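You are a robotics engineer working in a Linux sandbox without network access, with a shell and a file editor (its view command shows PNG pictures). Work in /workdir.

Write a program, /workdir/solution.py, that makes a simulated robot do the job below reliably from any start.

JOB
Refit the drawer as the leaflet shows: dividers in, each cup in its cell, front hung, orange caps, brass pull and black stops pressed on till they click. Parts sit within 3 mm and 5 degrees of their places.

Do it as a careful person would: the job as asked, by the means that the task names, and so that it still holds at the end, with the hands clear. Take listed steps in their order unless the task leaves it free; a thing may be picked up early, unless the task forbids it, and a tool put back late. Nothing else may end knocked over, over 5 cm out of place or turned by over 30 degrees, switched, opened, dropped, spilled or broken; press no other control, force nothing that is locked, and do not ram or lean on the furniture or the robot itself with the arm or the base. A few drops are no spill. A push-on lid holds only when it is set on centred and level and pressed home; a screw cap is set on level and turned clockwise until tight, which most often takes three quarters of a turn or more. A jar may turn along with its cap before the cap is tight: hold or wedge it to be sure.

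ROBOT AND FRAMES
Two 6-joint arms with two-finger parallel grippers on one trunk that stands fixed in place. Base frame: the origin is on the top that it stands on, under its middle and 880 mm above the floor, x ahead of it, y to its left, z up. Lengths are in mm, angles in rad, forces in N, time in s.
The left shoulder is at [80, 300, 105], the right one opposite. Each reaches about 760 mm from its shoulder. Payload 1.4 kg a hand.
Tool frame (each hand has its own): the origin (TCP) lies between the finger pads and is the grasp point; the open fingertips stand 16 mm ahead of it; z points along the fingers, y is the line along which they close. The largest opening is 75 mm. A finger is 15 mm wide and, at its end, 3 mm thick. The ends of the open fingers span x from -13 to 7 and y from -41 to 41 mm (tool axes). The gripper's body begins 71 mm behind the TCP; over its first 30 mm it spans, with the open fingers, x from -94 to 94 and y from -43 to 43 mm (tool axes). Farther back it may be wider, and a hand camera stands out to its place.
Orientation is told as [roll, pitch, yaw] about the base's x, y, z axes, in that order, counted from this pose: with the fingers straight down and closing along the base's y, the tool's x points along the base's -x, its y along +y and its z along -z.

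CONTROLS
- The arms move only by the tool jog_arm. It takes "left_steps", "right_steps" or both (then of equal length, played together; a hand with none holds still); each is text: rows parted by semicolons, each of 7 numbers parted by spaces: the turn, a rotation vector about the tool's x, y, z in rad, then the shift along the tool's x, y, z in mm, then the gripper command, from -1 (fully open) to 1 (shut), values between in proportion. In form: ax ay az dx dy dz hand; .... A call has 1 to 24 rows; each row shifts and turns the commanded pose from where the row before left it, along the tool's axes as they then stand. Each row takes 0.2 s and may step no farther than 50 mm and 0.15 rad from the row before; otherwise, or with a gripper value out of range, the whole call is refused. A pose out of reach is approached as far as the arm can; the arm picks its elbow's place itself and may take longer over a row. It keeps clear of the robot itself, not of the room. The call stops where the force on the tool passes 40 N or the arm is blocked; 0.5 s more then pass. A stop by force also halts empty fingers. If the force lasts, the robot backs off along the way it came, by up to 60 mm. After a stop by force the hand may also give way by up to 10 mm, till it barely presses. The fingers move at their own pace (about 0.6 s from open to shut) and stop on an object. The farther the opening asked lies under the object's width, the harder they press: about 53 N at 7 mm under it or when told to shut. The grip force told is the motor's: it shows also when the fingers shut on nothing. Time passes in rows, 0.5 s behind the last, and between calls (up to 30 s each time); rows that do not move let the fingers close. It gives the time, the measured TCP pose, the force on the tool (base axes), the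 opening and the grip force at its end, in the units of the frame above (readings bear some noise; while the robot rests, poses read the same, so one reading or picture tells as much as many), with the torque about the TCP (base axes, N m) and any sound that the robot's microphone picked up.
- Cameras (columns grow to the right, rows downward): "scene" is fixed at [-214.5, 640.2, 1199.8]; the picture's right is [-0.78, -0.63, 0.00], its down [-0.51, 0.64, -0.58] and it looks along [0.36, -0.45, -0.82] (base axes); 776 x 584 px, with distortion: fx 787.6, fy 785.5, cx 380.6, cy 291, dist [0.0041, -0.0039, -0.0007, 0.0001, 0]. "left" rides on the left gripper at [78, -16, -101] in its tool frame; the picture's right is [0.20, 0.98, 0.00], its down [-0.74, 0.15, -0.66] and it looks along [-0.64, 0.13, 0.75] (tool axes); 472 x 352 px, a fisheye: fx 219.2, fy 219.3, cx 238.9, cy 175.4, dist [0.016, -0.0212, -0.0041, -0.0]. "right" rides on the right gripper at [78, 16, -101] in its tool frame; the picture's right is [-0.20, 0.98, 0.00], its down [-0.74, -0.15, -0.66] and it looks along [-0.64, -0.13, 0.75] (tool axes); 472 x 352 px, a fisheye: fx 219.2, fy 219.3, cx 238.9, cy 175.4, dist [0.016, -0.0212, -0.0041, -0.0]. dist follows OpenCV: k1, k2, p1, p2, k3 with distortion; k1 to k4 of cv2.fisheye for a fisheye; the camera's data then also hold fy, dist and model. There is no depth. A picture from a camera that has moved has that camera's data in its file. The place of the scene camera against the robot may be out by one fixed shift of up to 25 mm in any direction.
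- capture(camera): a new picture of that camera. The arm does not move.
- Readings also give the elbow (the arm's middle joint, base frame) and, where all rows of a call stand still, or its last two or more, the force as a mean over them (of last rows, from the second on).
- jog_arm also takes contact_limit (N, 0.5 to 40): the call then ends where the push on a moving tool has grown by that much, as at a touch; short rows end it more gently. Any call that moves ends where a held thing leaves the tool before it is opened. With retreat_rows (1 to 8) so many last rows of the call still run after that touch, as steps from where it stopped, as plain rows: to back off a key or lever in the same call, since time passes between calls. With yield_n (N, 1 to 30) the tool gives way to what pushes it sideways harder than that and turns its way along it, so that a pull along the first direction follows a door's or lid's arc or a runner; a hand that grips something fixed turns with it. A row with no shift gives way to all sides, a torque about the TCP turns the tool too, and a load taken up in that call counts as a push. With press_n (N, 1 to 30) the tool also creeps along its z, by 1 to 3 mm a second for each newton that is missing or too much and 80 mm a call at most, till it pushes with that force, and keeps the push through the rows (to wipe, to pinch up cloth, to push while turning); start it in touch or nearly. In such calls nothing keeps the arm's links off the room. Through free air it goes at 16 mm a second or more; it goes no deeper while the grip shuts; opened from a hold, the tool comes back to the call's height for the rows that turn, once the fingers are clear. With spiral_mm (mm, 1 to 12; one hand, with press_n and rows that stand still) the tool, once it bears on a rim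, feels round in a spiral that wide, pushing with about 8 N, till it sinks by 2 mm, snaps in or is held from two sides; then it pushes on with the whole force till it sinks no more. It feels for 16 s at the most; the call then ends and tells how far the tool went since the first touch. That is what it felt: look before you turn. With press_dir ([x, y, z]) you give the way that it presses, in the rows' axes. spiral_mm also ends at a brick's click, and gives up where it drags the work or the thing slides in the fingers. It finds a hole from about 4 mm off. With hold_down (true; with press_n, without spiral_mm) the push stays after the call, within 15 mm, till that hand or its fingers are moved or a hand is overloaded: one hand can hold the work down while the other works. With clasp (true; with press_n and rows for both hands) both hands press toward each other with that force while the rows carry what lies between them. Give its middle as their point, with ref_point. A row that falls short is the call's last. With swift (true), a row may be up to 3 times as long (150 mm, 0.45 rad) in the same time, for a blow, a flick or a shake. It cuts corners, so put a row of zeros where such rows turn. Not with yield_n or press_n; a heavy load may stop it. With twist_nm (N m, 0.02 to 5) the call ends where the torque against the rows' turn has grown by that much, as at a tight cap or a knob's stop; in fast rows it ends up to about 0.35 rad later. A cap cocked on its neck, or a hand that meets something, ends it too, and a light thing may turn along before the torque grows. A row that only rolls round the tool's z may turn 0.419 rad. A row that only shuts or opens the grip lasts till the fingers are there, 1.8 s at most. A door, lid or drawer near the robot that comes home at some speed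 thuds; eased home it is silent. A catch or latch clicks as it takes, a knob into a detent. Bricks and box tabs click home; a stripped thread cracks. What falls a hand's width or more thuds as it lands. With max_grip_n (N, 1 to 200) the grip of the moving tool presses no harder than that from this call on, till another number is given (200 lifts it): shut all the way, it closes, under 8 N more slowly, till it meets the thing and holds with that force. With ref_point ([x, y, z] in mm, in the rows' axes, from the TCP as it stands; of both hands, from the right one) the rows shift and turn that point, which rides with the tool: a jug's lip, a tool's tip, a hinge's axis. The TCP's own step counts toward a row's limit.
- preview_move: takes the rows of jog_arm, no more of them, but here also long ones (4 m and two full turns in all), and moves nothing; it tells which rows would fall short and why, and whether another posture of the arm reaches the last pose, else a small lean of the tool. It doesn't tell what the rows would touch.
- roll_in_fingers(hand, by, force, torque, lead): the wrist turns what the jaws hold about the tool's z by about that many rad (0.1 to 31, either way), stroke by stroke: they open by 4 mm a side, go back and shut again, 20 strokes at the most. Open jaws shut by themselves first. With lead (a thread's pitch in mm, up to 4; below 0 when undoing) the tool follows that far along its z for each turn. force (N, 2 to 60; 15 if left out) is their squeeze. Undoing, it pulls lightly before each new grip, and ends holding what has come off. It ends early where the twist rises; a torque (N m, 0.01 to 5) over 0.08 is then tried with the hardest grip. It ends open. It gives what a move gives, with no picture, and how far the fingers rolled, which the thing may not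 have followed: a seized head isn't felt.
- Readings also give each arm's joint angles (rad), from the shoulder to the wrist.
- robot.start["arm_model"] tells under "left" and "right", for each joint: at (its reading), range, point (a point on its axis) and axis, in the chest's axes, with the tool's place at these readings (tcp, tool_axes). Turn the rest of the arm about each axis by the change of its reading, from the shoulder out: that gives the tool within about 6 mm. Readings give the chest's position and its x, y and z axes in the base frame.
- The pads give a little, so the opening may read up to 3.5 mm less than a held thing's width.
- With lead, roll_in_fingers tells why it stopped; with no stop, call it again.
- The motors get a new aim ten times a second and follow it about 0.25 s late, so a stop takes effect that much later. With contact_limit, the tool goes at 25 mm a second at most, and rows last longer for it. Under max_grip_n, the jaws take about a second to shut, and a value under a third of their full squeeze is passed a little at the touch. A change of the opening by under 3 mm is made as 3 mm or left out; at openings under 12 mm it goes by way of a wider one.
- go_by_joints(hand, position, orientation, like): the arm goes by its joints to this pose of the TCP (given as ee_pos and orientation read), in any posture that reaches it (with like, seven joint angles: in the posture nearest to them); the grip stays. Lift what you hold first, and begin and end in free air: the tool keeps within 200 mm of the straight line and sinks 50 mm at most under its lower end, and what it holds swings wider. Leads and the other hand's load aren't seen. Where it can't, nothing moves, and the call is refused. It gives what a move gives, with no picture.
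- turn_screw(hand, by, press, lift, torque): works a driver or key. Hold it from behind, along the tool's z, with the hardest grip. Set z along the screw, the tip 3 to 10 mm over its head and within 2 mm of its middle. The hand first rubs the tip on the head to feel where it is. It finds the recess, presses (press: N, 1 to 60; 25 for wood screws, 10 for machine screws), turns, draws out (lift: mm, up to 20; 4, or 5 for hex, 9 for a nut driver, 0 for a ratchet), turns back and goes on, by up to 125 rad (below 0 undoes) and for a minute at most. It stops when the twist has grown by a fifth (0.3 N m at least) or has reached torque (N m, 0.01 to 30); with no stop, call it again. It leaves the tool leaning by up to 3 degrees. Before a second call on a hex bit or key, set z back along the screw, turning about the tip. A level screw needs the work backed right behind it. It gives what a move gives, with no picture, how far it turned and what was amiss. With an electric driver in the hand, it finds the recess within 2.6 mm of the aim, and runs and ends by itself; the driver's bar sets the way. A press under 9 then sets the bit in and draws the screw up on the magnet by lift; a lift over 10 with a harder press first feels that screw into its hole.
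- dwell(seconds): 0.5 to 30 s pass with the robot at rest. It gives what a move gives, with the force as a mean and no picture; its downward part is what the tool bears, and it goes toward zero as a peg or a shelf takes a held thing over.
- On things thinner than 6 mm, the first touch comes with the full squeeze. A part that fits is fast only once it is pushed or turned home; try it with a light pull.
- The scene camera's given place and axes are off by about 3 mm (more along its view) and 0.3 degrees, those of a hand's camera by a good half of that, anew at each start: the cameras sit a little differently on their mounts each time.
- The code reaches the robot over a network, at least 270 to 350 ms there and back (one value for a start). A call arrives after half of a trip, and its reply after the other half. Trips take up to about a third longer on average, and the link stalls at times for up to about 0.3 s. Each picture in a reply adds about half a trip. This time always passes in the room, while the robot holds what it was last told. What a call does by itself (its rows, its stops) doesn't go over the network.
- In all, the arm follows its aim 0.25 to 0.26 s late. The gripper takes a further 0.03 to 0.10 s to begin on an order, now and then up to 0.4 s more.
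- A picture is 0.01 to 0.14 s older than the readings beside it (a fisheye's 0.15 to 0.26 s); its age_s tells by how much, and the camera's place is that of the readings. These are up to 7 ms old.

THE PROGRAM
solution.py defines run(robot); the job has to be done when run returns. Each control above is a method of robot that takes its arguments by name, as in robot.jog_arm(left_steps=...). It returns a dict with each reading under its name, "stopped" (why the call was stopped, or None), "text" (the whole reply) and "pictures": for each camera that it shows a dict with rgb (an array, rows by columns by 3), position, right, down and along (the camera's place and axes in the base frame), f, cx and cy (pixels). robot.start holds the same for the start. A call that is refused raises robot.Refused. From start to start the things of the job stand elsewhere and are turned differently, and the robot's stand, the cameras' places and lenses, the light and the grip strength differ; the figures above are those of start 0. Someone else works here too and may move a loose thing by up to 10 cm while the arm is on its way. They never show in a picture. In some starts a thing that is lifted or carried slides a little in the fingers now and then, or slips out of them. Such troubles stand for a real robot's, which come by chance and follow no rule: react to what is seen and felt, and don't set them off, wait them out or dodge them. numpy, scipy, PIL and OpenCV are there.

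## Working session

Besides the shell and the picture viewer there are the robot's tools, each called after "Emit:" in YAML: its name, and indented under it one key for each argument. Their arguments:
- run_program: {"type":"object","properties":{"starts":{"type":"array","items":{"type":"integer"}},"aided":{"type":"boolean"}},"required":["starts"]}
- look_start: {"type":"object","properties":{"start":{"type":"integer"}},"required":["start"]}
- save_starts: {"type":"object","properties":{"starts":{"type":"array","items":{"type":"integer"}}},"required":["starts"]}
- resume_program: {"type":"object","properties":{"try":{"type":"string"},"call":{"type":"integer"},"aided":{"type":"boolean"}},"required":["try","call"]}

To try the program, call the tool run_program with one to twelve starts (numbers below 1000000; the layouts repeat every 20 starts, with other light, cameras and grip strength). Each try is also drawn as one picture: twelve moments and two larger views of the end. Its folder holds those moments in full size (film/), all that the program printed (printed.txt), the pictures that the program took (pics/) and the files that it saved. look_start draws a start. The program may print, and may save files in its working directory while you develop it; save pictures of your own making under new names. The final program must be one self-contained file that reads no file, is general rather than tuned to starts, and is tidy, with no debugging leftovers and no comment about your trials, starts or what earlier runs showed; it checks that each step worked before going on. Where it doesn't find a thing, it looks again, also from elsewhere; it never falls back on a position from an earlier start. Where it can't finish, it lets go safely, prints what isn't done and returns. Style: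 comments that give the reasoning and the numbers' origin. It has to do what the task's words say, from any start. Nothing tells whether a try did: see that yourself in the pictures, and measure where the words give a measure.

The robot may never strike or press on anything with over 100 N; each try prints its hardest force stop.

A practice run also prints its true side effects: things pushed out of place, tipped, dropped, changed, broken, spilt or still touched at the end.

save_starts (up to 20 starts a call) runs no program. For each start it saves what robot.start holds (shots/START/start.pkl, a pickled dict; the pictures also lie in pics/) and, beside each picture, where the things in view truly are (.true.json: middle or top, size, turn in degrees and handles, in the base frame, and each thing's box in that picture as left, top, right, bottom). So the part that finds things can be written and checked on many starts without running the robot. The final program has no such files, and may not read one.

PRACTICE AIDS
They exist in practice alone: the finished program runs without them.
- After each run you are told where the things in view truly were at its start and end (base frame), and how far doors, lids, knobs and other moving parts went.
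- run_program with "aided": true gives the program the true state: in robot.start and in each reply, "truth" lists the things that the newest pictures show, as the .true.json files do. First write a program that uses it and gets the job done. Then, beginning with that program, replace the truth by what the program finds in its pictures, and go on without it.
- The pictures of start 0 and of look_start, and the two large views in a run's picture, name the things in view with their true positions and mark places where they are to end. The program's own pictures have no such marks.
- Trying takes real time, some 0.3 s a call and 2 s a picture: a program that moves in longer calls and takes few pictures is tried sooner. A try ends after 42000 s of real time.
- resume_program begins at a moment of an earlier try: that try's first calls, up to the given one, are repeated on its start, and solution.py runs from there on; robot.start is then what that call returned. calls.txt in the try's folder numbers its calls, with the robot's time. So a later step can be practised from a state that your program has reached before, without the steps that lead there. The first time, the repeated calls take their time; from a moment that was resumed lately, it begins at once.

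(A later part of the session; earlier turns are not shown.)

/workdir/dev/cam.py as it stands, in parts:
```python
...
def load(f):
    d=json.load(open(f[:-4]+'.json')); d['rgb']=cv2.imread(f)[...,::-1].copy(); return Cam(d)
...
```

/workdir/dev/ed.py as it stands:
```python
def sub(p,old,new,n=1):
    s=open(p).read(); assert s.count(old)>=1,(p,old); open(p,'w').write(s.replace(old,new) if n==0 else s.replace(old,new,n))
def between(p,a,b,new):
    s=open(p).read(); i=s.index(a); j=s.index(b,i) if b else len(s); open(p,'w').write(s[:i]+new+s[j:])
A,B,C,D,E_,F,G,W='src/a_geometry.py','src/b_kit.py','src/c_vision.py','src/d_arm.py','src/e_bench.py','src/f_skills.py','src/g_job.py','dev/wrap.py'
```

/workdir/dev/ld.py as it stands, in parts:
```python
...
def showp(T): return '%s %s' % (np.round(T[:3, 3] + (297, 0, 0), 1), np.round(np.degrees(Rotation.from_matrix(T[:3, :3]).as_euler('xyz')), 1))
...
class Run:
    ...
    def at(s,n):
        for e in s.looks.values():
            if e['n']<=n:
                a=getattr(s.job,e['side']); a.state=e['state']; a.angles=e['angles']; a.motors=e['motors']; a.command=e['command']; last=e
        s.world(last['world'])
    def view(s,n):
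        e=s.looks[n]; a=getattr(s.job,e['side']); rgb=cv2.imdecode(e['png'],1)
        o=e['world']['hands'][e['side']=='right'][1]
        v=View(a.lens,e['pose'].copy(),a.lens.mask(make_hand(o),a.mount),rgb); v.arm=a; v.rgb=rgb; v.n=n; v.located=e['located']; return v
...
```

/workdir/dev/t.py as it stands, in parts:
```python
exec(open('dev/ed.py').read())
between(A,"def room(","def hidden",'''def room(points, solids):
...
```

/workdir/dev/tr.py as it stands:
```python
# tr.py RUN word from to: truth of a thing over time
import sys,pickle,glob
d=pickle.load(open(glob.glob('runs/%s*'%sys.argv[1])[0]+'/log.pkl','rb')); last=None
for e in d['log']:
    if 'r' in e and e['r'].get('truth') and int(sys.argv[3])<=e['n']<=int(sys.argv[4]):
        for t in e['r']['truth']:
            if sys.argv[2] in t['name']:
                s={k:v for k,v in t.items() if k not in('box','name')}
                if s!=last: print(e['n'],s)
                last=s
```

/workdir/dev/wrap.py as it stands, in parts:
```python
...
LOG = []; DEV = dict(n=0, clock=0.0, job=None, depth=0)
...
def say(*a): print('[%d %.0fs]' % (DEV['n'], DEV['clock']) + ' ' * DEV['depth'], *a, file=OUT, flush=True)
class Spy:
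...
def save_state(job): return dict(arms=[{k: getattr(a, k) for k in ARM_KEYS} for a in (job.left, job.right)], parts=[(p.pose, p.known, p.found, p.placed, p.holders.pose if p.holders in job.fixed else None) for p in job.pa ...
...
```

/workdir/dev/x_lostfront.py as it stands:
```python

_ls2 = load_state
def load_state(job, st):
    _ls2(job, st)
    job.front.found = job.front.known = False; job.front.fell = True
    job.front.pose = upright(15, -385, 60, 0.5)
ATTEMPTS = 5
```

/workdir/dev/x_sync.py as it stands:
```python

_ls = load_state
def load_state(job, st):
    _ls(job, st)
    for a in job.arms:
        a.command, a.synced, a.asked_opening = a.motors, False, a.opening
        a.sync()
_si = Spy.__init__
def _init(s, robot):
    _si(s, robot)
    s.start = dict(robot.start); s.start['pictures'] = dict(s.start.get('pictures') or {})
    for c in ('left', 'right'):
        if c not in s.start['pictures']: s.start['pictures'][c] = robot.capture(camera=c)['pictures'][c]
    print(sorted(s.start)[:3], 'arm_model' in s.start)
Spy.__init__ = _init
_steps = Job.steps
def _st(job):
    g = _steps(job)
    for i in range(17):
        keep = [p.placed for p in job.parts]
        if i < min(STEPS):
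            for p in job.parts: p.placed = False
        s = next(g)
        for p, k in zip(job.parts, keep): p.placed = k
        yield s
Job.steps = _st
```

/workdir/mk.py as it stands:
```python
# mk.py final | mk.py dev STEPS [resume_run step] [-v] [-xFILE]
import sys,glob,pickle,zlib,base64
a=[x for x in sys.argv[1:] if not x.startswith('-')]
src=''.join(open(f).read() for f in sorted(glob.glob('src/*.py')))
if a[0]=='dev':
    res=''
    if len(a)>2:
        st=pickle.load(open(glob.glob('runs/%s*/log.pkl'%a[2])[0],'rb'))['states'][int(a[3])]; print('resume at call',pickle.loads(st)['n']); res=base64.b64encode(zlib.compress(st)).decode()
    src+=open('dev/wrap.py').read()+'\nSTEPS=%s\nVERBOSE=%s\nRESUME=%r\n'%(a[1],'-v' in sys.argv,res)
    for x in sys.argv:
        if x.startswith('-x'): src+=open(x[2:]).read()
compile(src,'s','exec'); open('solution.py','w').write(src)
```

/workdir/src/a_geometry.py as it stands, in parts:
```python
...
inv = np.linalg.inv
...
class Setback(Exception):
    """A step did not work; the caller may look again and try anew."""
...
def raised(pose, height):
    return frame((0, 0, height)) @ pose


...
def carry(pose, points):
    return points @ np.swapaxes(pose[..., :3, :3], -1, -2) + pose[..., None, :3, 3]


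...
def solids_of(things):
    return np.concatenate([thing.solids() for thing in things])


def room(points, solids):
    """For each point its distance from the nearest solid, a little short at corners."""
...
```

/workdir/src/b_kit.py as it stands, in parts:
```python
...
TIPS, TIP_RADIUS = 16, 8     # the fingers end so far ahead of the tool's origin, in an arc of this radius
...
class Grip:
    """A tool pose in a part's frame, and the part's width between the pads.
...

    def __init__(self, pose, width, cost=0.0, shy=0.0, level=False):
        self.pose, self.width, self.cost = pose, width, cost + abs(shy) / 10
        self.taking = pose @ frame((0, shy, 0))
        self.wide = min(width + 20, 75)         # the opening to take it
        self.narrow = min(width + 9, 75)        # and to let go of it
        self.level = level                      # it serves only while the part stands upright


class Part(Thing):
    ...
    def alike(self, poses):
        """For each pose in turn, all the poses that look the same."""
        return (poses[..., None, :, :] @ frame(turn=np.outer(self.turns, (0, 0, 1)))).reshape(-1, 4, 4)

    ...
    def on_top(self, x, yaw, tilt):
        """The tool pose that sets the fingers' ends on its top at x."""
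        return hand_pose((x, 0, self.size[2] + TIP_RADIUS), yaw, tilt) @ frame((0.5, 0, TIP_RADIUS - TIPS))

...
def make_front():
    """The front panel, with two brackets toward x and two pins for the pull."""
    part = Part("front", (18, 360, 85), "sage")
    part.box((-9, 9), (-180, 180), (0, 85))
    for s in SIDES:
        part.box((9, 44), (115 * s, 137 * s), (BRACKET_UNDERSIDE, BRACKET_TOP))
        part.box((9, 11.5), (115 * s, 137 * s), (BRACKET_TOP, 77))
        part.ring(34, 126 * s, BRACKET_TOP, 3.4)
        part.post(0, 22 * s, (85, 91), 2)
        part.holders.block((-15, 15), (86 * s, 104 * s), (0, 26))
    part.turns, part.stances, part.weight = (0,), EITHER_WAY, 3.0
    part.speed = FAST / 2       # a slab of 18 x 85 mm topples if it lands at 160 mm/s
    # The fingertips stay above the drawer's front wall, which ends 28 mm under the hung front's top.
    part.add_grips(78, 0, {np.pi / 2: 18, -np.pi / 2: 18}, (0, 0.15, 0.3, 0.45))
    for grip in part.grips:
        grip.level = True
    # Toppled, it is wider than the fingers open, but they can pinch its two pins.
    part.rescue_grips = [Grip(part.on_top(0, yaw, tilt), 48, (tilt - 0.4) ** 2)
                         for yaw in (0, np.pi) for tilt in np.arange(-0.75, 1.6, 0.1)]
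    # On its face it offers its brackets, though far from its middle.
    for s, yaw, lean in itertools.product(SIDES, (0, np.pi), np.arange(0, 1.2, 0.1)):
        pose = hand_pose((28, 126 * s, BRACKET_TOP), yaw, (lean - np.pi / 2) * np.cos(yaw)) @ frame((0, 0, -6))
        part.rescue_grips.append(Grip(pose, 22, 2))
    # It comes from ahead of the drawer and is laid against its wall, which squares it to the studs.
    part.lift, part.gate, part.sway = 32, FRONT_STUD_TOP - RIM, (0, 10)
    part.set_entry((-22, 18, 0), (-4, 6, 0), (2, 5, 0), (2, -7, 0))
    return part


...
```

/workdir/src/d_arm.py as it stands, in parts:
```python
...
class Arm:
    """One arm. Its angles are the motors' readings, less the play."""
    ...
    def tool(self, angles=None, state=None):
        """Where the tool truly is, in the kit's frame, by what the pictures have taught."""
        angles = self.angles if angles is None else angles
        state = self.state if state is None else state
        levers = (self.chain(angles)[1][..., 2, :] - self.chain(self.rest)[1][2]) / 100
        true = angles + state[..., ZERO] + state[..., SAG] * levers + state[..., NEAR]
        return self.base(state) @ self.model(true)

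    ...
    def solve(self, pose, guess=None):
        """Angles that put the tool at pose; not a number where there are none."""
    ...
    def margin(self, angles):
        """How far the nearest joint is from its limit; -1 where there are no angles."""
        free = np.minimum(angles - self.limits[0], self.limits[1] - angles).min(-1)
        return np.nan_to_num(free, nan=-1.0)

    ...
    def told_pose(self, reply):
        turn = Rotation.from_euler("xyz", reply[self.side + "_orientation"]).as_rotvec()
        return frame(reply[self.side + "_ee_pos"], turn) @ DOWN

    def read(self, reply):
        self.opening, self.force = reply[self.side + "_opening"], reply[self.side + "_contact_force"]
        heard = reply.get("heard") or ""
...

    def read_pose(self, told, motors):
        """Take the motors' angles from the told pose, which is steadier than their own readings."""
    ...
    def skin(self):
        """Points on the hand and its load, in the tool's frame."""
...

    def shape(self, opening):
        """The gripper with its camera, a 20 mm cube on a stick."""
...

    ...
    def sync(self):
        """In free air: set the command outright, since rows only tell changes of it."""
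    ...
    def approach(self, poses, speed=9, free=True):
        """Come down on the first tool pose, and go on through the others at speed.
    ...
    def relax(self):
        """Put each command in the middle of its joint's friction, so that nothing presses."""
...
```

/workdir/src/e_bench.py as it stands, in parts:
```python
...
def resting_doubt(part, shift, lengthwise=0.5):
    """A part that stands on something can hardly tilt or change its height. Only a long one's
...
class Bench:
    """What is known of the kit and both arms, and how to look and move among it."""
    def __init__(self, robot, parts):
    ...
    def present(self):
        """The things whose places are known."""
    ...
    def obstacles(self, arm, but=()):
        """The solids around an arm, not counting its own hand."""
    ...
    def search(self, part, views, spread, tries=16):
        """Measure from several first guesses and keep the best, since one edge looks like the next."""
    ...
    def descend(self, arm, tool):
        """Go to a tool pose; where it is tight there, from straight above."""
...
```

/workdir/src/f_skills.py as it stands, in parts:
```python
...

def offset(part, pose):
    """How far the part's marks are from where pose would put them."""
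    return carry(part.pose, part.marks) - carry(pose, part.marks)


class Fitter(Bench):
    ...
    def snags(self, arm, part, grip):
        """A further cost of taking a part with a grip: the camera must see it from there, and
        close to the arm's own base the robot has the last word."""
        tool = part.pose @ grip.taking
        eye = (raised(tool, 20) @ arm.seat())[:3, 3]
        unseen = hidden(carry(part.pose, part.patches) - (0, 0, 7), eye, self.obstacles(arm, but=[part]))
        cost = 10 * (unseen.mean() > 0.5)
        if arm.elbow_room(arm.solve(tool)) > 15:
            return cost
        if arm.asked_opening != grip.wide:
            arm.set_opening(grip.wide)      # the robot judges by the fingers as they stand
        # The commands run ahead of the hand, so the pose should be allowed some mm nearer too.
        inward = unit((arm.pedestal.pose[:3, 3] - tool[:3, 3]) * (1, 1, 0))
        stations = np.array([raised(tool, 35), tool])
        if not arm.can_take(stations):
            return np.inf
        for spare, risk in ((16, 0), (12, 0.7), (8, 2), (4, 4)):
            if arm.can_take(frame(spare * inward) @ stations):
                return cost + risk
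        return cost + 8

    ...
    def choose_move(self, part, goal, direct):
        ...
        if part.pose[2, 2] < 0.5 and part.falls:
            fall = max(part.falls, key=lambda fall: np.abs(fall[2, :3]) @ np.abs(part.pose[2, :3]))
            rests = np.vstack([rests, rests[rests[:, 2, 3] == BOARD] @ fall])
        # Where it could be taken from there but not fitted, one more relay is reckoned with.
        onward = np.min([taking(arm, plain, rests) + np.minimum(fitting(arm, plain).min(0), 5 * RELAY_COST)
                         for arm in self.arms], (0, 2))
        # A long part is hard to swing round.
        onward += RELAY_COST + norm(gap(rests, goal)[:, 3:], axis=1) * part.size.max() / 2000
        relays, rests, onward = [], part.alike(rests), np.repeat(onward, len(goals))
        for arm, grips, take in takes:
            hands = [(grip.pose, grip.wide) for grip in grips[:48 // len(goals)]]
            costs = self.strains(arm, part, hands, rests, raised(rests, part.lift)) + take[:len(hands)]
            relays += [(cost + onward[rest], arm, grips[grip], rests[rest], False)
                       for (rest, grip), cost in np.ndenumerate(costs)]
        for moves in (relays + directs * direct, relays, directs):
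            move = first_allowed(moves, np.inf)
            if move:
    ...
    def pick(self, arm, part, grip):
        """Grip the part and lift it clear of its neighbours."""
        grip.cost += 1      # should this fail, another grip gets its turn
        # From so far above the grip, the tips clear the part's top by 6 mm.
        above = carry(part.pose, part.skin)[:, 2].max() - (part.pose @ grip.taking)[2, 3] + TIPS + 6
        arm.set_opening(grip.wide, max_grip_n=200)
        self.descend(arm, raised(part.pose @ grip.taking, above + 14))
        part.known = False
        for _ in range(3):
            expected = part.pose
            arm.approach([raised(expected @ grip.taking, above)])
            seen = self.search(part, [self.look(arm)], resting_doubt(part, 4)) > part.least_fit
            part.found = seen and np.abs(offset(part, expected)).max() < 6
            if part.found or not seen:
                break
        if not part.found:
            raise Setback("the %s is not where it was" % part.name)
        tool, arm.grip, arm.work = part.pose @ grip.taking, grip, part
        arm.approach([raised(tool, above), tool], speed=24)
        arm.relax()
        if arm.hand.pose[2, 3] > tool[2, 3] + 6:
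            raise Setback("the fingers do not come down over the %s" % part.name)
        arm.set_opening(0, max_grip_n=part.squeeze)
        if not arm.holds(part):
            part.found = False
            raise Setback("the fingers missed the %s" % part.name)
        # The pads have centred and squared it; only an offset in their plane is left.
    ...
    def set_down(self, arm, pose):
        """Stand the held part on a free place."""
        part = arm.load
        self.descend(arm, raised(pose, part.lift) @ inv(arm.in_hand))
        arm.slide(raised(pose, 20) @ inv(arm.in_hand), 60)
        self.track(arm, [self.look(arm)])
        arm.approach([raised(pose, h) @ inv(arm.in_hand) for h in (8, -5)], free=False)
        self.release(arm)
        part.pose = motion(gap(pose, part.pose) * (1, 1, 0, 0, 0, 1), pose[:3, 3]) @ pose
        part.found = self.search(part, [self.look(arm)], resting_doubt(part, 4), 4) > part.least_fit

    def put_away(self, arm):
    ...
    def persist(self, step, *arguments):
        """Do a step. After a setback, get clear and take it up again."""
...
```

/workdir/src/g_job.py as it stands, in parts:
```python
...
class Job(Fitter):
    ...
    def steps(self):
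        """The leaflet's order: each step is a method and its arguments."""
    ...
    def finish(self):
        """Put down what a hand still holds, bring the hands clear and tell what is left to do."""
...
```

View /workdir/v/a.png

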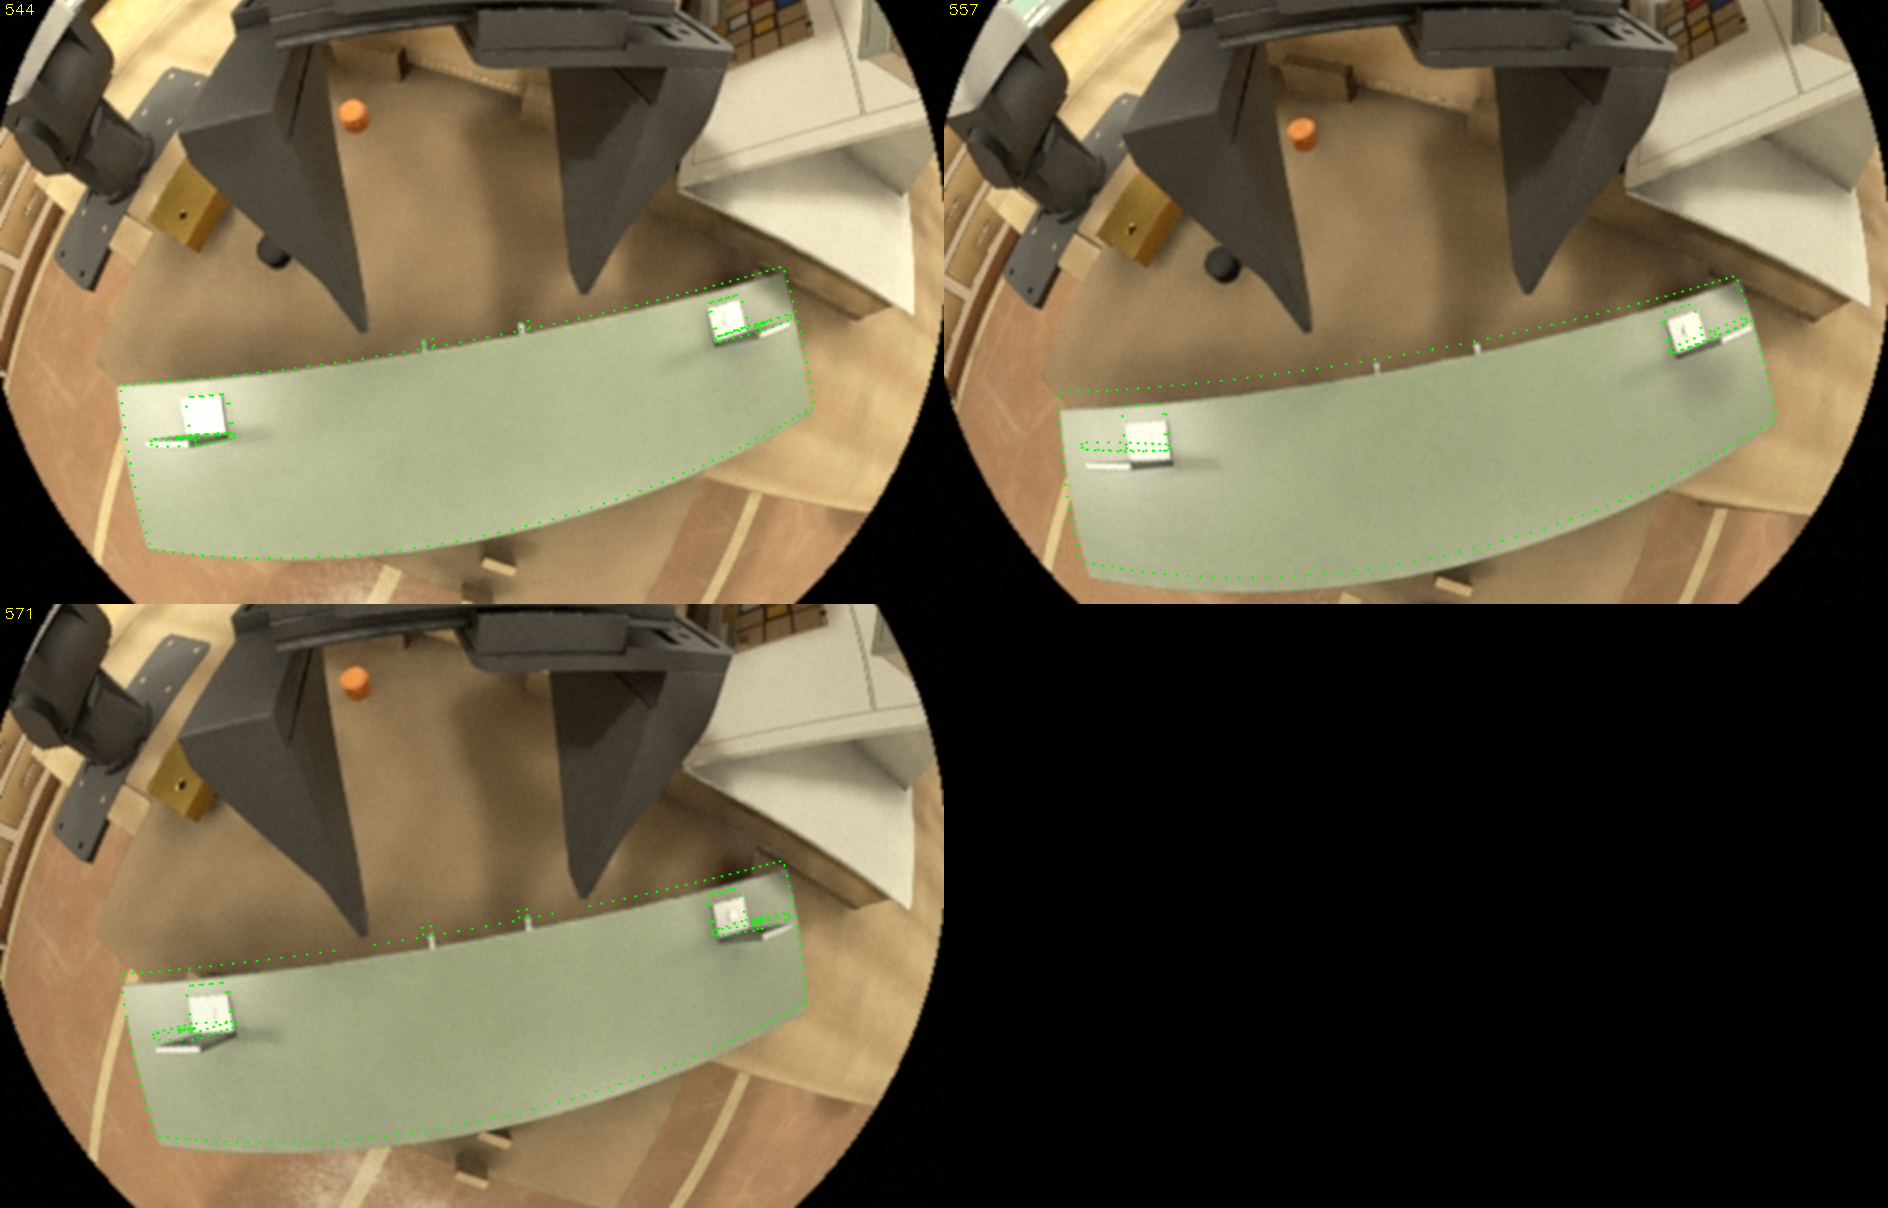

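```bash
cd /workdir; cat > /tmp/h.py <<'E'
exec(open('/workdir/dev/ld.py').read())
R=Run('048_start147'); job=R.job; a=job.right; p=job.front
for look,n in ((508,509),(544,545),(559,560),(571,572)):
    R.at(look); v=R.view(look); f=job.search(p,[v],resting_doubt(p,4))
    e=[e for e in R.log if e['k']=='jog_arm' and e['n']==n][0]
    before=inv(p.pose)@a.tool()
    a.read_pose(a.told_pose(e['r']),a.motors); T=inv(p.pose)@a.tool()
    tips=carry(T,np.array([[-0.5,-34,8],[-0.5,34,8]]))
    print(look,'%.2f'%f,'arc centres in the part',tips.ravel(),'hand',showp(a.tool()), 'before',carry(before,np.array([[-0.5,0,8]])))
    print('   room', room(carry(a.tool(),a.shape(68).skin),job.obstacles(a,but=[p])).min(), showp(p.pose))
E
python3 /tmp/h.py
```

```text
508 0.46 arc centres in the part [ -1.07 -35.99  92.97  -0.9   32.01  92.8 ] hand [ 408.3 -374.9   46.8] [169.4  -0.6 176.7] before [[-52.13  10.24  95.57]]
   room 8.183687 [ 316.3 -365.4   37. ] [85.7 79.2 82.1]
544 0.55 arc centres in the part [ 14.02  35.26  85.74  13.32 -32.74  86.08] hand [ 370.1 -307.1   59.1] [175.3 -24.7 -55.1] before [[65.1  -4.26 97.61]]
   room 14.059662 [ 415.8 -382.7   35. ] [-66.4 -84.7   9.5]
559 0.57 arc centres in the part [ 13.92  33.78  87.41  14.14 -34.22  87.57] hand [ 371.7 -311.4   59.3] [175.  -18.2 -54.4] before [[65.74 -4.16 94.92]]
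   room 20.864258 [ 420.1 -386.    34.3] [-65.1 -84.9   9.2]
571 0.55 arc centres in the part [ 13.24  31.64  91.27  14.15 -36.36  91.53] hand [ 370.6 -311.6   59.2] [173.7 -29.8 -52.9] before [[ 63.31  -6.91 100.14]]
   room 12.968552 [ 423.8 -389.4   34.8] [-64.7 -84.8   8.8]
```

```bash
cd /workdir; cat > /tmp/e.py <<'E'
exec(open('dev/ed.py').read())
sub(B,'''    def __init__(self, pose, width, cost=0.0, shy=0.0, level=False):''','''    def __init__(self, pose, width, cost=0.0, shy=0.0, level=False, standoff=0.0):''')
sub(B,'''        self.level = level                      # it serves only while the part stands upright
''','''        self.level = level                      # it serves only while the part stands upright
        self.standoff = standoff                # the hand comes down so far off, along the part's z
''')
sub(B,'''    # Toppled, it is wider than the fingers open, but they can pinch its two pins.
    part.rescue_grips = [Grip(part.on_top(0, yaw, tilt), 48, (tilt - 0.4) ** 2)
''','''    # Toppled, it is wider than the fingers open, but they can pinch its two pins. These are so
    # short that the fingers must touch its top, whose corner would catch them on their way down.
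    part.rescue_grips = [Grip(raised(part.on_top(0, yaw, tilt), -1), 48, (tilt - 0.4) ** 2, standoff=7)
''')
sub(F,'''def offset(part, pose):''','''def hover(part, grip):
    """So far above a grip, the fingertips clear the part's top by 6 mm."""
    return carry(part.pose, part.skin)[:, 2].max() - (part.pose @ grip.taking)[2, 3] + TIPS + 6


def offset(part, pose):''')
sub(F,'''        """A further cost of taking a part with a grip: the camera must see it from there, and
        close to the arm's own base the robot has the last word."""
        tool = part.pose @ grip.taking
''','''        """A further cost of taking a part with a grip: the hand must get above it, the camera must
        see it from there, and close to the arm's own base the robot has the last word."""
        tool = part.pose @ grip.taking
        if arm.margin(arm.solve(raised(tool, hover(part, grip) + 14))) < 0.01:
            return np.inf
''')
sub(F,'''        # From so far above the grip, the tips clear the part's top by 6 mm.
        above = carry(part.pose, part.skin)[:, 2].max() - (part.pose @ grip.taking)[2, 3] + TIPS + 6
''','''        above, beside = hover(part, grip), raised(grip.taking, grip.standoff)
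''')
sub(F,'''        self.descend(arm, raised(part.pose @ grip.taking, above + 14))''','''        self.descend(arm, raised(part.pose @ beside, above + 14))''')
sub(F,'''            arm.approach([raised(expected @ grip.taking, above)])''','''            arm.approach([raised(expected @ beside, above)])''')
sub(F,'''        arm.approach([raised(tool, above), tool], speed=24)''','''        arm.approach([raised(part.pose @ beside, above), part.pose @ beside, tool], speed=24)''')
sub(F,'''        arm.approach([raised(pose, h) @ inv(arm.in_hand) for h in (8, -5)], free=False)
''','''        arm.approach([raised(pose, h) @ inv(arm.in_hand) for h in (8, -5)], free=False)
        if offset(part, pose)[:, 2].mean() > 8:     # the lowest thing that it may land on is 9 mm high
            arm.relax()
            raise Setback("the %s does not come down on its place" % part.name)
''')
sub(F,'''        relays, rests, onward = [], part.alike(rests)''','''        if part.fell:       # in an odd grip it may hang a centimetre off, so it wants more room
            around = solids_of([thing for thing in self.present() if thing not in (part, self.board)])
            onward += 100 / np.maximum(room(carry(rests, part.skin[::3]), around).min(1), 1)
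        relays, rests, onward = [], part.alike(rests)''')
E
python3 /tmp/e.py; sed -i 's/ATTEMPTS = 5/ATTEMPTS = 6/' dev/x_lostfront.py; python3 mk.py dev '(11,)' 046_start147 11 -xdev/x_sync.py -xdev/x_lostfront.py
```

```text
resume at call 482
```

Emit:
resume_program:
  try: "046_start147"
  call: 524
  aided: true

```text
start 147: the program ran to its end; ended at 1278 s after 81 calls; force stops 0; side effects: none; picture: runs/049_start147/film.png
truly, at the start (base frame, mm): long divider middle [330.0, 408.0, 34.0], turned 0.0 degrees; long divider middle [330.0, 371.0, 34.0], turned 0.0 degrees; short divider middle [285.0, 334.0, 34.0], turned 0.0 degrees; short divider middle [285.0, 297.0, 34.0], turned 0.0 degrees; short divider middle [285.0, 260.0, 34.0], turned 0.0 degrees; short divider middle [285.0, 223.0, 34.0], turned 0.0 degrees; sage drawer front panel middle [340.0, -393.0, 62.0], turned 0.0 degrees; red insert cup middle [315.0, -309.0, 42.0], turned -90.0 degrees; blue insert cup middle [315.0, -227.0, 42.0], turned -90.0 degrees; yellow insert cup middle [407.0, -244.0, 42.0], turned -90.0 degrees; white insert cup middle [407.0, -326.0, 42.0], turned -90.0 degrees; brass edge pull middle [183.0, -292.0, 30.0], turned -90.0 degrees; locking cap middle [250.0, -213.0, 24.0], turned -90.0 degrees; rubber stop middle [250.0, -306.0, 23.0], turned -90.0 degrees; locking cap middle [250.0, -259.0, 24.0], turned -90.0 degrees; rubber stop middle [198.0, -200.0, 23.0], turned -45.0 degrees
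truly, at the end (base frame, mm): long divider middle [263.0, 0.0, 48.0], turned -90.0 degrees; long divider middle [331.0, 0.0, 48.0], turned -90.0 degrees; short divider middle [296.0, 90.0, 48.0], turned 0.0 degrees; short divider middle [296.0, 30.0, 48.0], turned 0.0 degrees; short divider middle [297.0, -30.0, 48.0], turned 0.0 degrees; short divider middle [296.0, -90.0, 48.0], turned 0.0 degrees; sage drawer front panel middle [193.0, -1.0, 74.0], turned -90.0 degrees; red insert cup middle [296.0, 60.0, 56.0], turned -90.0 degrees; blue insert cup middle [365.0, -1.0, 56.0], turned -90.0 degrees; yellow insert cup middle [295.0, -61.0, 56.0], turned -90.0 degrees; white insert cup middle [228.0, -1.0, 56.0], turned -90.0 degrees; brass edge pull middle [183.0, -292.0, 30.0], turned -90.0 degrees; locking cap middle [250.0, -213.0, 24.0], turned -90.0 degrees; locking cap middle [250.0, -259.0, 24.0], turned -90.0 degrees; rubber stop middle [198.0, -200.0, 23.0], turned -45.0 degrees; maple drawer carcass middle [297.0, 0.0, 62.0], turned -90.0 degrees
['arm_model', 'chest axes', 'chest position'] True
```

```bash
cd /workdir; cut -c1-200 runs/049_start147/out.txt | sed -n 12,45p | grep -v "opening\|look r \[0.[3-9]"; python3 dev/tr.py 049_start147 front 505 530 | cut -c1-200
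```

```text
[496 1098s]  DETECT toppled True [ 316.2 -365.5   36.2] [87.2 79.  83.6]
[497 1098s] grip right front pick [ 407.5 -372.8   44.9] [11.   0.6 -3.4] w 48 place [ 386.1 -351.4  107.7] [  0.  -88.8 -45.2] RELAY
[497 1098s] PICK front
[499 1130s]  route r to [ 414.5 -373.2  116.1] [11.   0.6 -3.4] ok
[502 1136s]  look r [0.23, 0.22, 0.23] 7 innov [-0.15  0.    0.22 -1.26  0.95  2.93]
[502 1136s]  search front 1 fit 0.61 moved [-0.77 -1.29  1.11  5.98 -4.97  2.27] at [ 315.4 -366.8   37.3] [86.  78.6 82.5]
[506 1147s]  headroom 32 -> 52
[507 1150s] SET_DOWN
[508 1150s]  route r to [ 386.5 -351.9  141.2] [  0.  -88.9 -45.2] ok
[512 1169s]  look r [0.21, 0.15, 0.21] 7 innov [ 0.11  0.09 -0.64 -0.52  1.44  0.37]
[512 1169s]  measure front 1 fit 0.37 moved [ 2.23 -1.57 -0.37  3.87 -8.99 -7.81] at [ 392.2 -359.    32. ] [ -0.4   0.2 -45.6]
[512 1169s]  search front 1 fit 0.44 moved [-7.51  7.51  2.04 -2.56 -2.08 -4.42] at [ 384.7 -351.5   34. ] [ -0.4   0.  -45.9]
[512 1169s]  search front 1 fit 0.44 moved [ -6.42   6.91   2.04 -12.93 -13.85  -6.49] at [ 385.8 -352.1   34. ] [ -0.3  -0.9 -46. ]
[513 1176s]  follow r push 0 err [  2 -20  -8 -21  12 -18] xyz [  1.   -0.4  11.2   1.7 -34.3  -9.9] z 22.5 Fz 6
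[513 1176s]  RELEASE
[517 1183s]  look r [0.22, 0.23, 0.21] 7 innov [ 0.09  0.03  0.11  0.1  -0.32  0.  ]
[517 1183s]  search front 1 fit 0.42 moved [ 0.58 -0.47 -0.27  3.36 -2.95  8.57] at [ 396.4 -357.9   15.7] [  0.3   0.  -45.3]
[518 1183s] route r to [ 300.3 -297.2  161.5] [ 0.5 -5.8 -0.3] ok
[520 1190s] grip right front pick [ 396.2 -358.2   93.7] [ 0.  -8.8 44.7] w 18 place [176.   0. 107.] [ 0.  -8.6 90. ] final
[520 1190s] PICK front
[522 1192s]  route r to [ 396.2 -358.2  142.8] [ 0.  -8.8 44.7] ok
[525 1198s]  search front 1 fit 0.51 moved [ 0.61 -0.    0.05 -5.01 -2.53 48.19] at [ 397.  -357.9   15.8] [  0.1  -0.3 -42.5]
[527 1202s]  search front 1 fit 0.50 moved [0.15 0.61 0.05 1.7  0.11 1.53] at [ 397.2 -357.3   15.8] [  0.2  -0.2 -42.4]
[531 1214s] INSERT
[532 1214s]  route r to [154.   -0.3 138.9] [-0.  -8.6 90. ] ok
[535 1232s]  measure front 1 fit 0.38 moved [  1.07   0.96  -2.07  19.33 -11.51   5.4 ] at [156.2  -0.2  58.1] [ 0.9 -0.6  0.3]
505 {'centre': [361.0, -366.0, 20.0], 'size': [360.0, 53.0, 92.0], 'yaw': -93.0, 'tilt': 91, 'foot_top_z': [-42.0, 82.0]}
506 {'centre': [361.0, -374.0, 19.0], 'size': [360.0, 53.0, 92.0], 'yaw': -95.0, 'tilt': 91, 'foot_top_z': [-45.0, 83.0]}
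507 {'centre': [366.0, -374.0, 69.0], 'size': [360.0, 53.0, 92.0], 'yaw': -95.0, 'tilt': 86, 'foot_top_z': [2.0, 135.0]}
508 {'centre': [367.0, -374.0, 69.0], 'size': [360.0, 53.0, 92.0], 'yaw': -94.0, 'tilt': 86, 'foot_top_z': [2.0, 136.0]}
509 {'centre': [358.0, -402.0, 109.0], 'size': [360.0, 53.0, 92.0], 'yaw': -132.0, 'tilt': 17, 'foot_top_z': [36.0, 182.0]}
510 {'centre': [404.0, -372.0, 90.0], 'size': [360.0, 53.0, 92.0], 'yaw': -133.0, 'tilt': 2, 'foot_top_z': [43.0, 138.0]}
511 {'centre': [405.0, -371.0, 80.0], 'size': [360.0, 53.0, 92.0], 'yaw': -132.0, 'tilt': 2, 'foot_top_z': [31.0, 129.0]}
513 {'centre': [406.0, -370.0, 72.0], 'size': [360.0, 53.0, 92.0], 'yaw': -133.0, 'tilt': 5, 'foot_top_z': [16.0, 127.0]}
514 {'centre': [406.0, -370.0, 72.0], 'size': [360.0, 53.0, 92.0], 'yaw': -133.0, 'tilt': 4, 'foot_top_z': [16.0, 127.0]}
515 {'centre': [409.0, -370.0, 62.0], 'size': [360.0, 53.0, 92.0], 'yaw': -132.0, 'tilt': 0, 'foot_top_z': [16.0, 108.0]}
530 {'centre': [410.0, -371.0, 62.0], 'size': [360.0, 53.0, 92.0], 'yaw': -132.0, 'tilt': 0, 'foot_top_z': [16.0, 108.0]}
```

```bash
cd /workdir; cat > /tmp/e.py <<'E'
exec(open('dev/ed.py').read())
sub(F,"mean() > 8:     # the lowest thing that it may land on is 9 mm high","mean() > 11:    # the lowest part that it may land on is 14 mm high")
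E
python3 /tmp/e.py; cp -r src src_bak15; cat dev/wrap.py
```

```text
# ======================================================== development only
import pickle, time, traceback, functools, base64, zlib
np.set_printoptions(precision=2, suppress=True, linewidth=200)
LOG = []; DEV = dict(n=0, clock=0.0, job=None, depth=0)
OUT = open('out.txt', 'w')
def say(*a): print('[%d %.0fs]' % (DEV['n'], DEV['clock']) + ' ' * DEV['depth'], *a, file=OUT, flush=True)
class Spy:
    def __init__(s, robot): s.r = robot; s.start = robot.start; s.Refused = robot.Refused
    def __getattr__(s, name):
        f = getattr(s.r, name)
        def g(**kw):
            DEV['n'] += 1
            try: r = f(**kw)
            except s.r.Refused as e: say('REFUSED', name, e); raise
            DEV['clock'] = r.get('clock', DEV['clock'])
            extra = [l for l in r['text'].split('\n') if not l.startswith(('clock', 'left_', 'right_', 'chest', 'left joints', 'right joints', 'truth', 'every row', 'stops so far'))]
            if name not in ('capture', 'preview_move') and (extra or r.get('stopped')): say('  <%s>' % name, r.get('stopped'), ' | '.join(extra)[:400])
            if name == 'capture':
                DEV['pic'] = r['pictures'][kw['camera']]; DEV['truth'] = r.get('truth')
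            LOG.append(dict(k=name, n=DEV['n'], kw={k: v for k, v in kw.items() if 'steps' not in k}, side=[k for k in kw if 'steps' in k], r={k: v for k, v in r.items() if k not in ('pictures', 'text')}))
            return r
        return g
def snapshot(job):
    return dict(parts=[(p.pose.copy(), p.known, p.found, p.placed) for p in job.parts], hands=[(a.hand.pose.copy(), a.hand_opening) for a in (job.left, job.right)], nfixed=len(job.fixed))
def hook(cls, name, after=None, before=None):
    if not hasattr(cls, name): return
    f = getattr(cls, name)
    @functools.wraps(f)
    def g(self, *a, **k):
        pre = before(self, *a, **k) if before else None
        DEV['depth'] += 1
        try: out = f(self, *a, **k)
        finally: DEV['depth'] -= 1
        if after: after(self, out, pre, *a, **k)
        return out
    setattr(cls, name, g)
MM = np.array([1, 1, 1, 1e3, 1e3, 1e3])
def showp(T): return '%s %s' % (np.round(T[:3, 3] + (297, 0, 0), 1), np.round(np.degrees(Rotation.from_matrix(T[:3, :3]).as_euler('xyz')), 1))
def a_locate(s, out, pre, *a): DEV.setdefault('fits', []).append(round(float(out[0]), 2)); DEV['info'] = out[2]
def a_look(s, view, pre, arm):
    say('look', arm.side[0], DEV['fits'][:3], len(DEV['fits']), 'innov', gap(pre, view.pose) * MM); DEV['fits'] = []
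    view.n = DEV['n']
    LOG.append(dict(k='look', n=DEV['n'], side=arm.side, pose=view.pose.copy(), info=DEV['info'], located=view.located, angles=arm.angles, motors=arm.motors, command=arm.command, state=arm.state.copy(), load=arm.load and arm.load.name, world=snapshot(s),
                    pic={k: v for k, v in DEV['pic'].items() if k != 'rgb'}, png=cv2.imencode('.jpg', DEV['pic']['rgb'], [1, 97, cv2.IMWRITE_JPEG_SAMPLING_FACTOR, cv2.IMWRITE_JPEG_SAMPLING_FACTOR_444])[1]))
def a_measure(s, fit, pre, part, views, spread, word='measure'):
    if DEV.get('quiet'): return
    say(word, part.name, len(views), 'fit %.2f' % fit, 'moved', gap(pre, part.pose) * MM, 'at', showp(part.pose))
    LOG.append(dict(k='measure', n=DEV['n'], part=s.parts.index(part), before=pre, after=part.pose.copy(), spread=spread, views=[v.n for v in views], fit=fit, world=snapshot(s)))
def a_follow(s, out, pre, path, speed, settle=3, push=0, free=True):
    LOG.append(dict(k='follow', n=DEV['n'], side=s.side, q0=pre[0], c0=pre[1], aim=np.array(path[-1]), q1=s.angles, m1=s.motors, c1=s.command, speed=speed, settle=settle, free=free, load=s.load and s.load.name))
    if VERBOSE or not free: say('follow', s.side[0], 'push %g' % np.max(push), 'err', np.round((s.angles - path[-1]) * 1e3).astype(int), 'xyz', np.round(gap(s.tool(path[-1]), s.tool()) * MM, 1), 'z %.1f' % (s.load or s.hand).pose[2, 3], 'Fz %.0f' % s.force[2])
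hook(Bench, 'locate', a_locate); hook(Bench, 'look', a_look, lambda s, arm: arm.camera())
hook(Bench, 'measure', a_measure, lambda s, part, *a: part.pose.copy())
hook(Arm, 'follow', a_follow, lambda s, *a, **k: (s.angles, s.command))
hook(Arm, 'set_opening', lambda s, o, p, w, **k: say('opening', s.side[0], w, '->', s.opening))
hook(Bench, 'route', lambda s, o, p, arm, goal: say('route', arm.side[0], 'to', showp(arm.tool(goal) @ DOWN), 'ok' if o is not None else 'NONE'))
hook(Fitter, 'choose_move', lambda s, o, p, part, *a: say('grip', o[0].side, part.name, 'pick', showp(part.pose @ o[1].taking @ DOWN), 'w', o[1].width, 'place', showp(o[2] @ o[1].pose @ DOWN), 'final' if o[3] else 'RELAY'))
hook(Bench, 'detect', lambda s, o, p, tw, *v: say('DETECT', tw[0].name, *[showp(t.pose) if t.found else None for t in tw]), lambda s, *a: DEV.update(quiet=True))
hook(Bench, 'detect', lambda *a: DEV.update(quiet=False))
hook(Bench, 'detect_toppled', lambda s, o, p, t, *v: (DEV.update(quiet=False), say('DETECT toppled', t.found, showp(t.pose))), lambda s, *a: DEV.update(quiet=True))
def b_search(s, part, *a, **k): q = DEV.get('quiet'); DEV['quiet'] = True; return q, part.pose.copy()
def a_search(s, fit, pre, part, views, spread, *a):
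    DEV['quiet'] = pre[0]; a_measure(s, fit, pre[1], part, views, spread, 'search')
hook(Bench, 'search', a_search, b_search)
hook(Job, 'read_plan', lambda s, *a: say('PLAN', {k: tuple(v.tolist()) for k, v in s.plan.items()}))
hook(Job, 'find', None, lambda s, p: say('FIND', p.name))
hook(Bench, 'headroom', lambda s, o, p, arm, tool, least: o > least and say('headroom', least, '->', o))
hook(Fitter, 'note', None, lambda s, e: say('SETBACK', e))
hook(Fitter, 'lower', lambda s, o, p, arm, goal, *a, **k: say('SINK', o, 'offset', offset(arm.load, goal).mean(0), offset(arm.load, goal)[:, 2]))
hook(Fitter, 'seated', lambda s, o, p, part, goal: say('CHECK', 'yes' if o else 'NOT'))
for _n in ('insert', 'pick', 'align', 'release', 'stir', 'press', 'find', 'set_down'): hook(Fitter, _n, None, (lambda n: lambda s, *a, **k: say(n.upper(), *[x.name for x in a if isinstance(x, Part)]))(_n))
ARM_KEYS = ('state', 'spread', 'motors', 'play', 'leads', 'lead_spread', 'tie', 'ties', 'command', 'synced', 'asked_opening', 'seen_at', 'home', 'mount', 'rest', 'points', 'axes', 'screws', 'rest_tool', 'limits')
def save_state(job): return dict(arms=[{k: getattr(a, k) for k in ARM_KEYS} for a in (job.left, job.right)], parts=[(p.pose, p.known, p.found, p.placed, p.holders.pose if p.holders in job.fixed else None) for p in job.parts], plan=getattr(job, 'plan', None), n=DEV['n'])
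def load_state(job, st):
    for a, d in zip((job.left, job.right), st['arms']):
        a.__dict__.update(d); a.hand_opening = None; a.read(job.left.robot.start)
    for p, d in zip(job.parts, st['parts']):
        p.pose, p.known, p.found, p.placed, h = d
        if h is not None: p.holders.pose = h; job.fixed.append(p.holders)
    job.plan = st['plan']
    DEV['n'] = st['n']
def run(robot):
    t0 = time.time(); states = {}
    try:
        job = DEV['job'] = Job(Spy(robot)); LOG.append(dict(k='start', n=0, r=robot.start))
        if RESUME: load_state(job, pickle.loads(zlib.decompress(base64.b64decode(RESUME))))
        for i, step in enumerate(job.steps()):
            if i not in STEPS: continue
            states[i] = pickle.dumps(save_state(job)); say('=== STEP', i, 'real %.0f' % (time.time() - t0)); job.persist(*step)
            states[i + 1] = pickle.dumps(save_state(job))
        if i in STEPS: job.finish()
    except Exception:
        say(traceback.format_exc()); print('step', i, traceback.format_exc().strip().split('\n')[-1][:200])
    say('END real %.0f' % (time.time() - t0))
    pickle.dump(dict(log=LOG, states=states), open('log.pkl', 'wb'))
```

```bash
cd /workdir; cat > dev/x_drop.py <<'E'

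# practice only: open the fingers at a random point of some carries
ATTEMPTS = 6
_rows, _send, _travel = Arm.rows, Arm.send, Bench.travel
DROP = dict(step=None, plan={}, rng=None)
def _r(self, commands):
    r = _rows(self, commands); k = getattr(self, 'open_from', None)
    if k is not None:
        key = self.side + '_steps'; g = np.clip(1 - (self.grip.width + 8) / 37.5, -1, 1)
        r[key] = '; '.join(l if i < k else l.rsplit(' ', 1)[0] + ' %.4f' % g for i, l in enumerate(r[key].split('; ')))
    return r
def _s(self, commands, **o):
    if not getattr(self, 'doomed', 0): return _send(self, commands, **o)
    self.doomed = 0; k = int(DROP['rng'].uniform(0, 1) * max(len(commands) - 3, 1)); first = max(k - 18, 0)
    if first: _send(self, commands[:first])
    self.open_from = k - first
    try: _send(self, commands[first:k + 3])
    finally: self.open_from = None
    say('INJECT', self.load.name, 'row', k, 'of', len(commands), 'at', showp(self.load.pose))
    _send(self, np.array([self.command] * 4))
    self.command, self.synced = self.motors, False
    raise Setback('the held thing left the tool (injected)')
def _t(self, arm, path):
    if arm.load and path is not None and DROP['step'] in DROP['plan']:
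        DROP['plan'][DROP['step']] -= 1
        if DROP['plan'][DROP['step']] < 0:
            del DROP['plan'][DROP['step']]
            if not arm.synced: arm.sync()
            arm.doomed = 1
    return _travel(self, arm, path)
Arm.rows, Arm.send, Bench.travel = _r, _s, _t
def run(robot):
    t0 = time.time(); states = {}; failed = []
    rng = DROP['rng'] = np.random.default_rng(int(robot.start['pictures']['left']['rgb'].sum()))
    plan = {int(rng.integers(1, 7)): 0, int(rng.integers(7, 11)): 0, 14: 0} if rng.uniform() < 0.5 else {int(rng.integers(1, 7)): 0, int(rng.integers(7, 11)): 0}
    if rng.uniform() < 0.7: plan[11] = int(rng.integers(2))
    for s in rng.choice([12, 13, 15, 16], 2, replace=False): plan[int(s)] = int(rng.integers(2)) if s in (13, 16) else 0
    DROP['plan'] = dict(plan); say('PLANNED', plan)
    job = DEV['job'] = Job(Spy(robot)); LOG.append(dict(k='start', n=0, r=robot.start))
    try:
        for i, step in enumerate(job.steps()):
            if 11 in failed and i in (12, 13, 14): continue
            DROP['step'] = i
            states[i] = pickle.dumps(save_state(job)); say('=== STEP', i, 'real %.0f' % (time.time() - t0))
            try: job.persist(*step)
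            except Setback as e:
                say('FAILED', i, e); failed.append(i); DROP['step'] = None
                if i < 7: break
                job.finish()
                if not step[1].placed and not step[1].found: step[1].name = 'lost ' + step[1].name
        DROP['step'] = None
        job.finish()
    except Exception:
        say(traceback.format_exc()); print('step', i, traceback.format_exc().strip().split('\n')[-1][:200])
    print('planned', sorted(plan), 'failed', failed)
    say('END real %.0f' % (time.time() - t0))
    pickle.dump(dict(log=LOG, states=states), open('log.pkl', 'wb'))
Fitter.note = lambda s, e: say('SETBACK', e)
E
python3 mk.py dev 'range(17)' -xdev/x_drop.py
```

```text
(no output)
```

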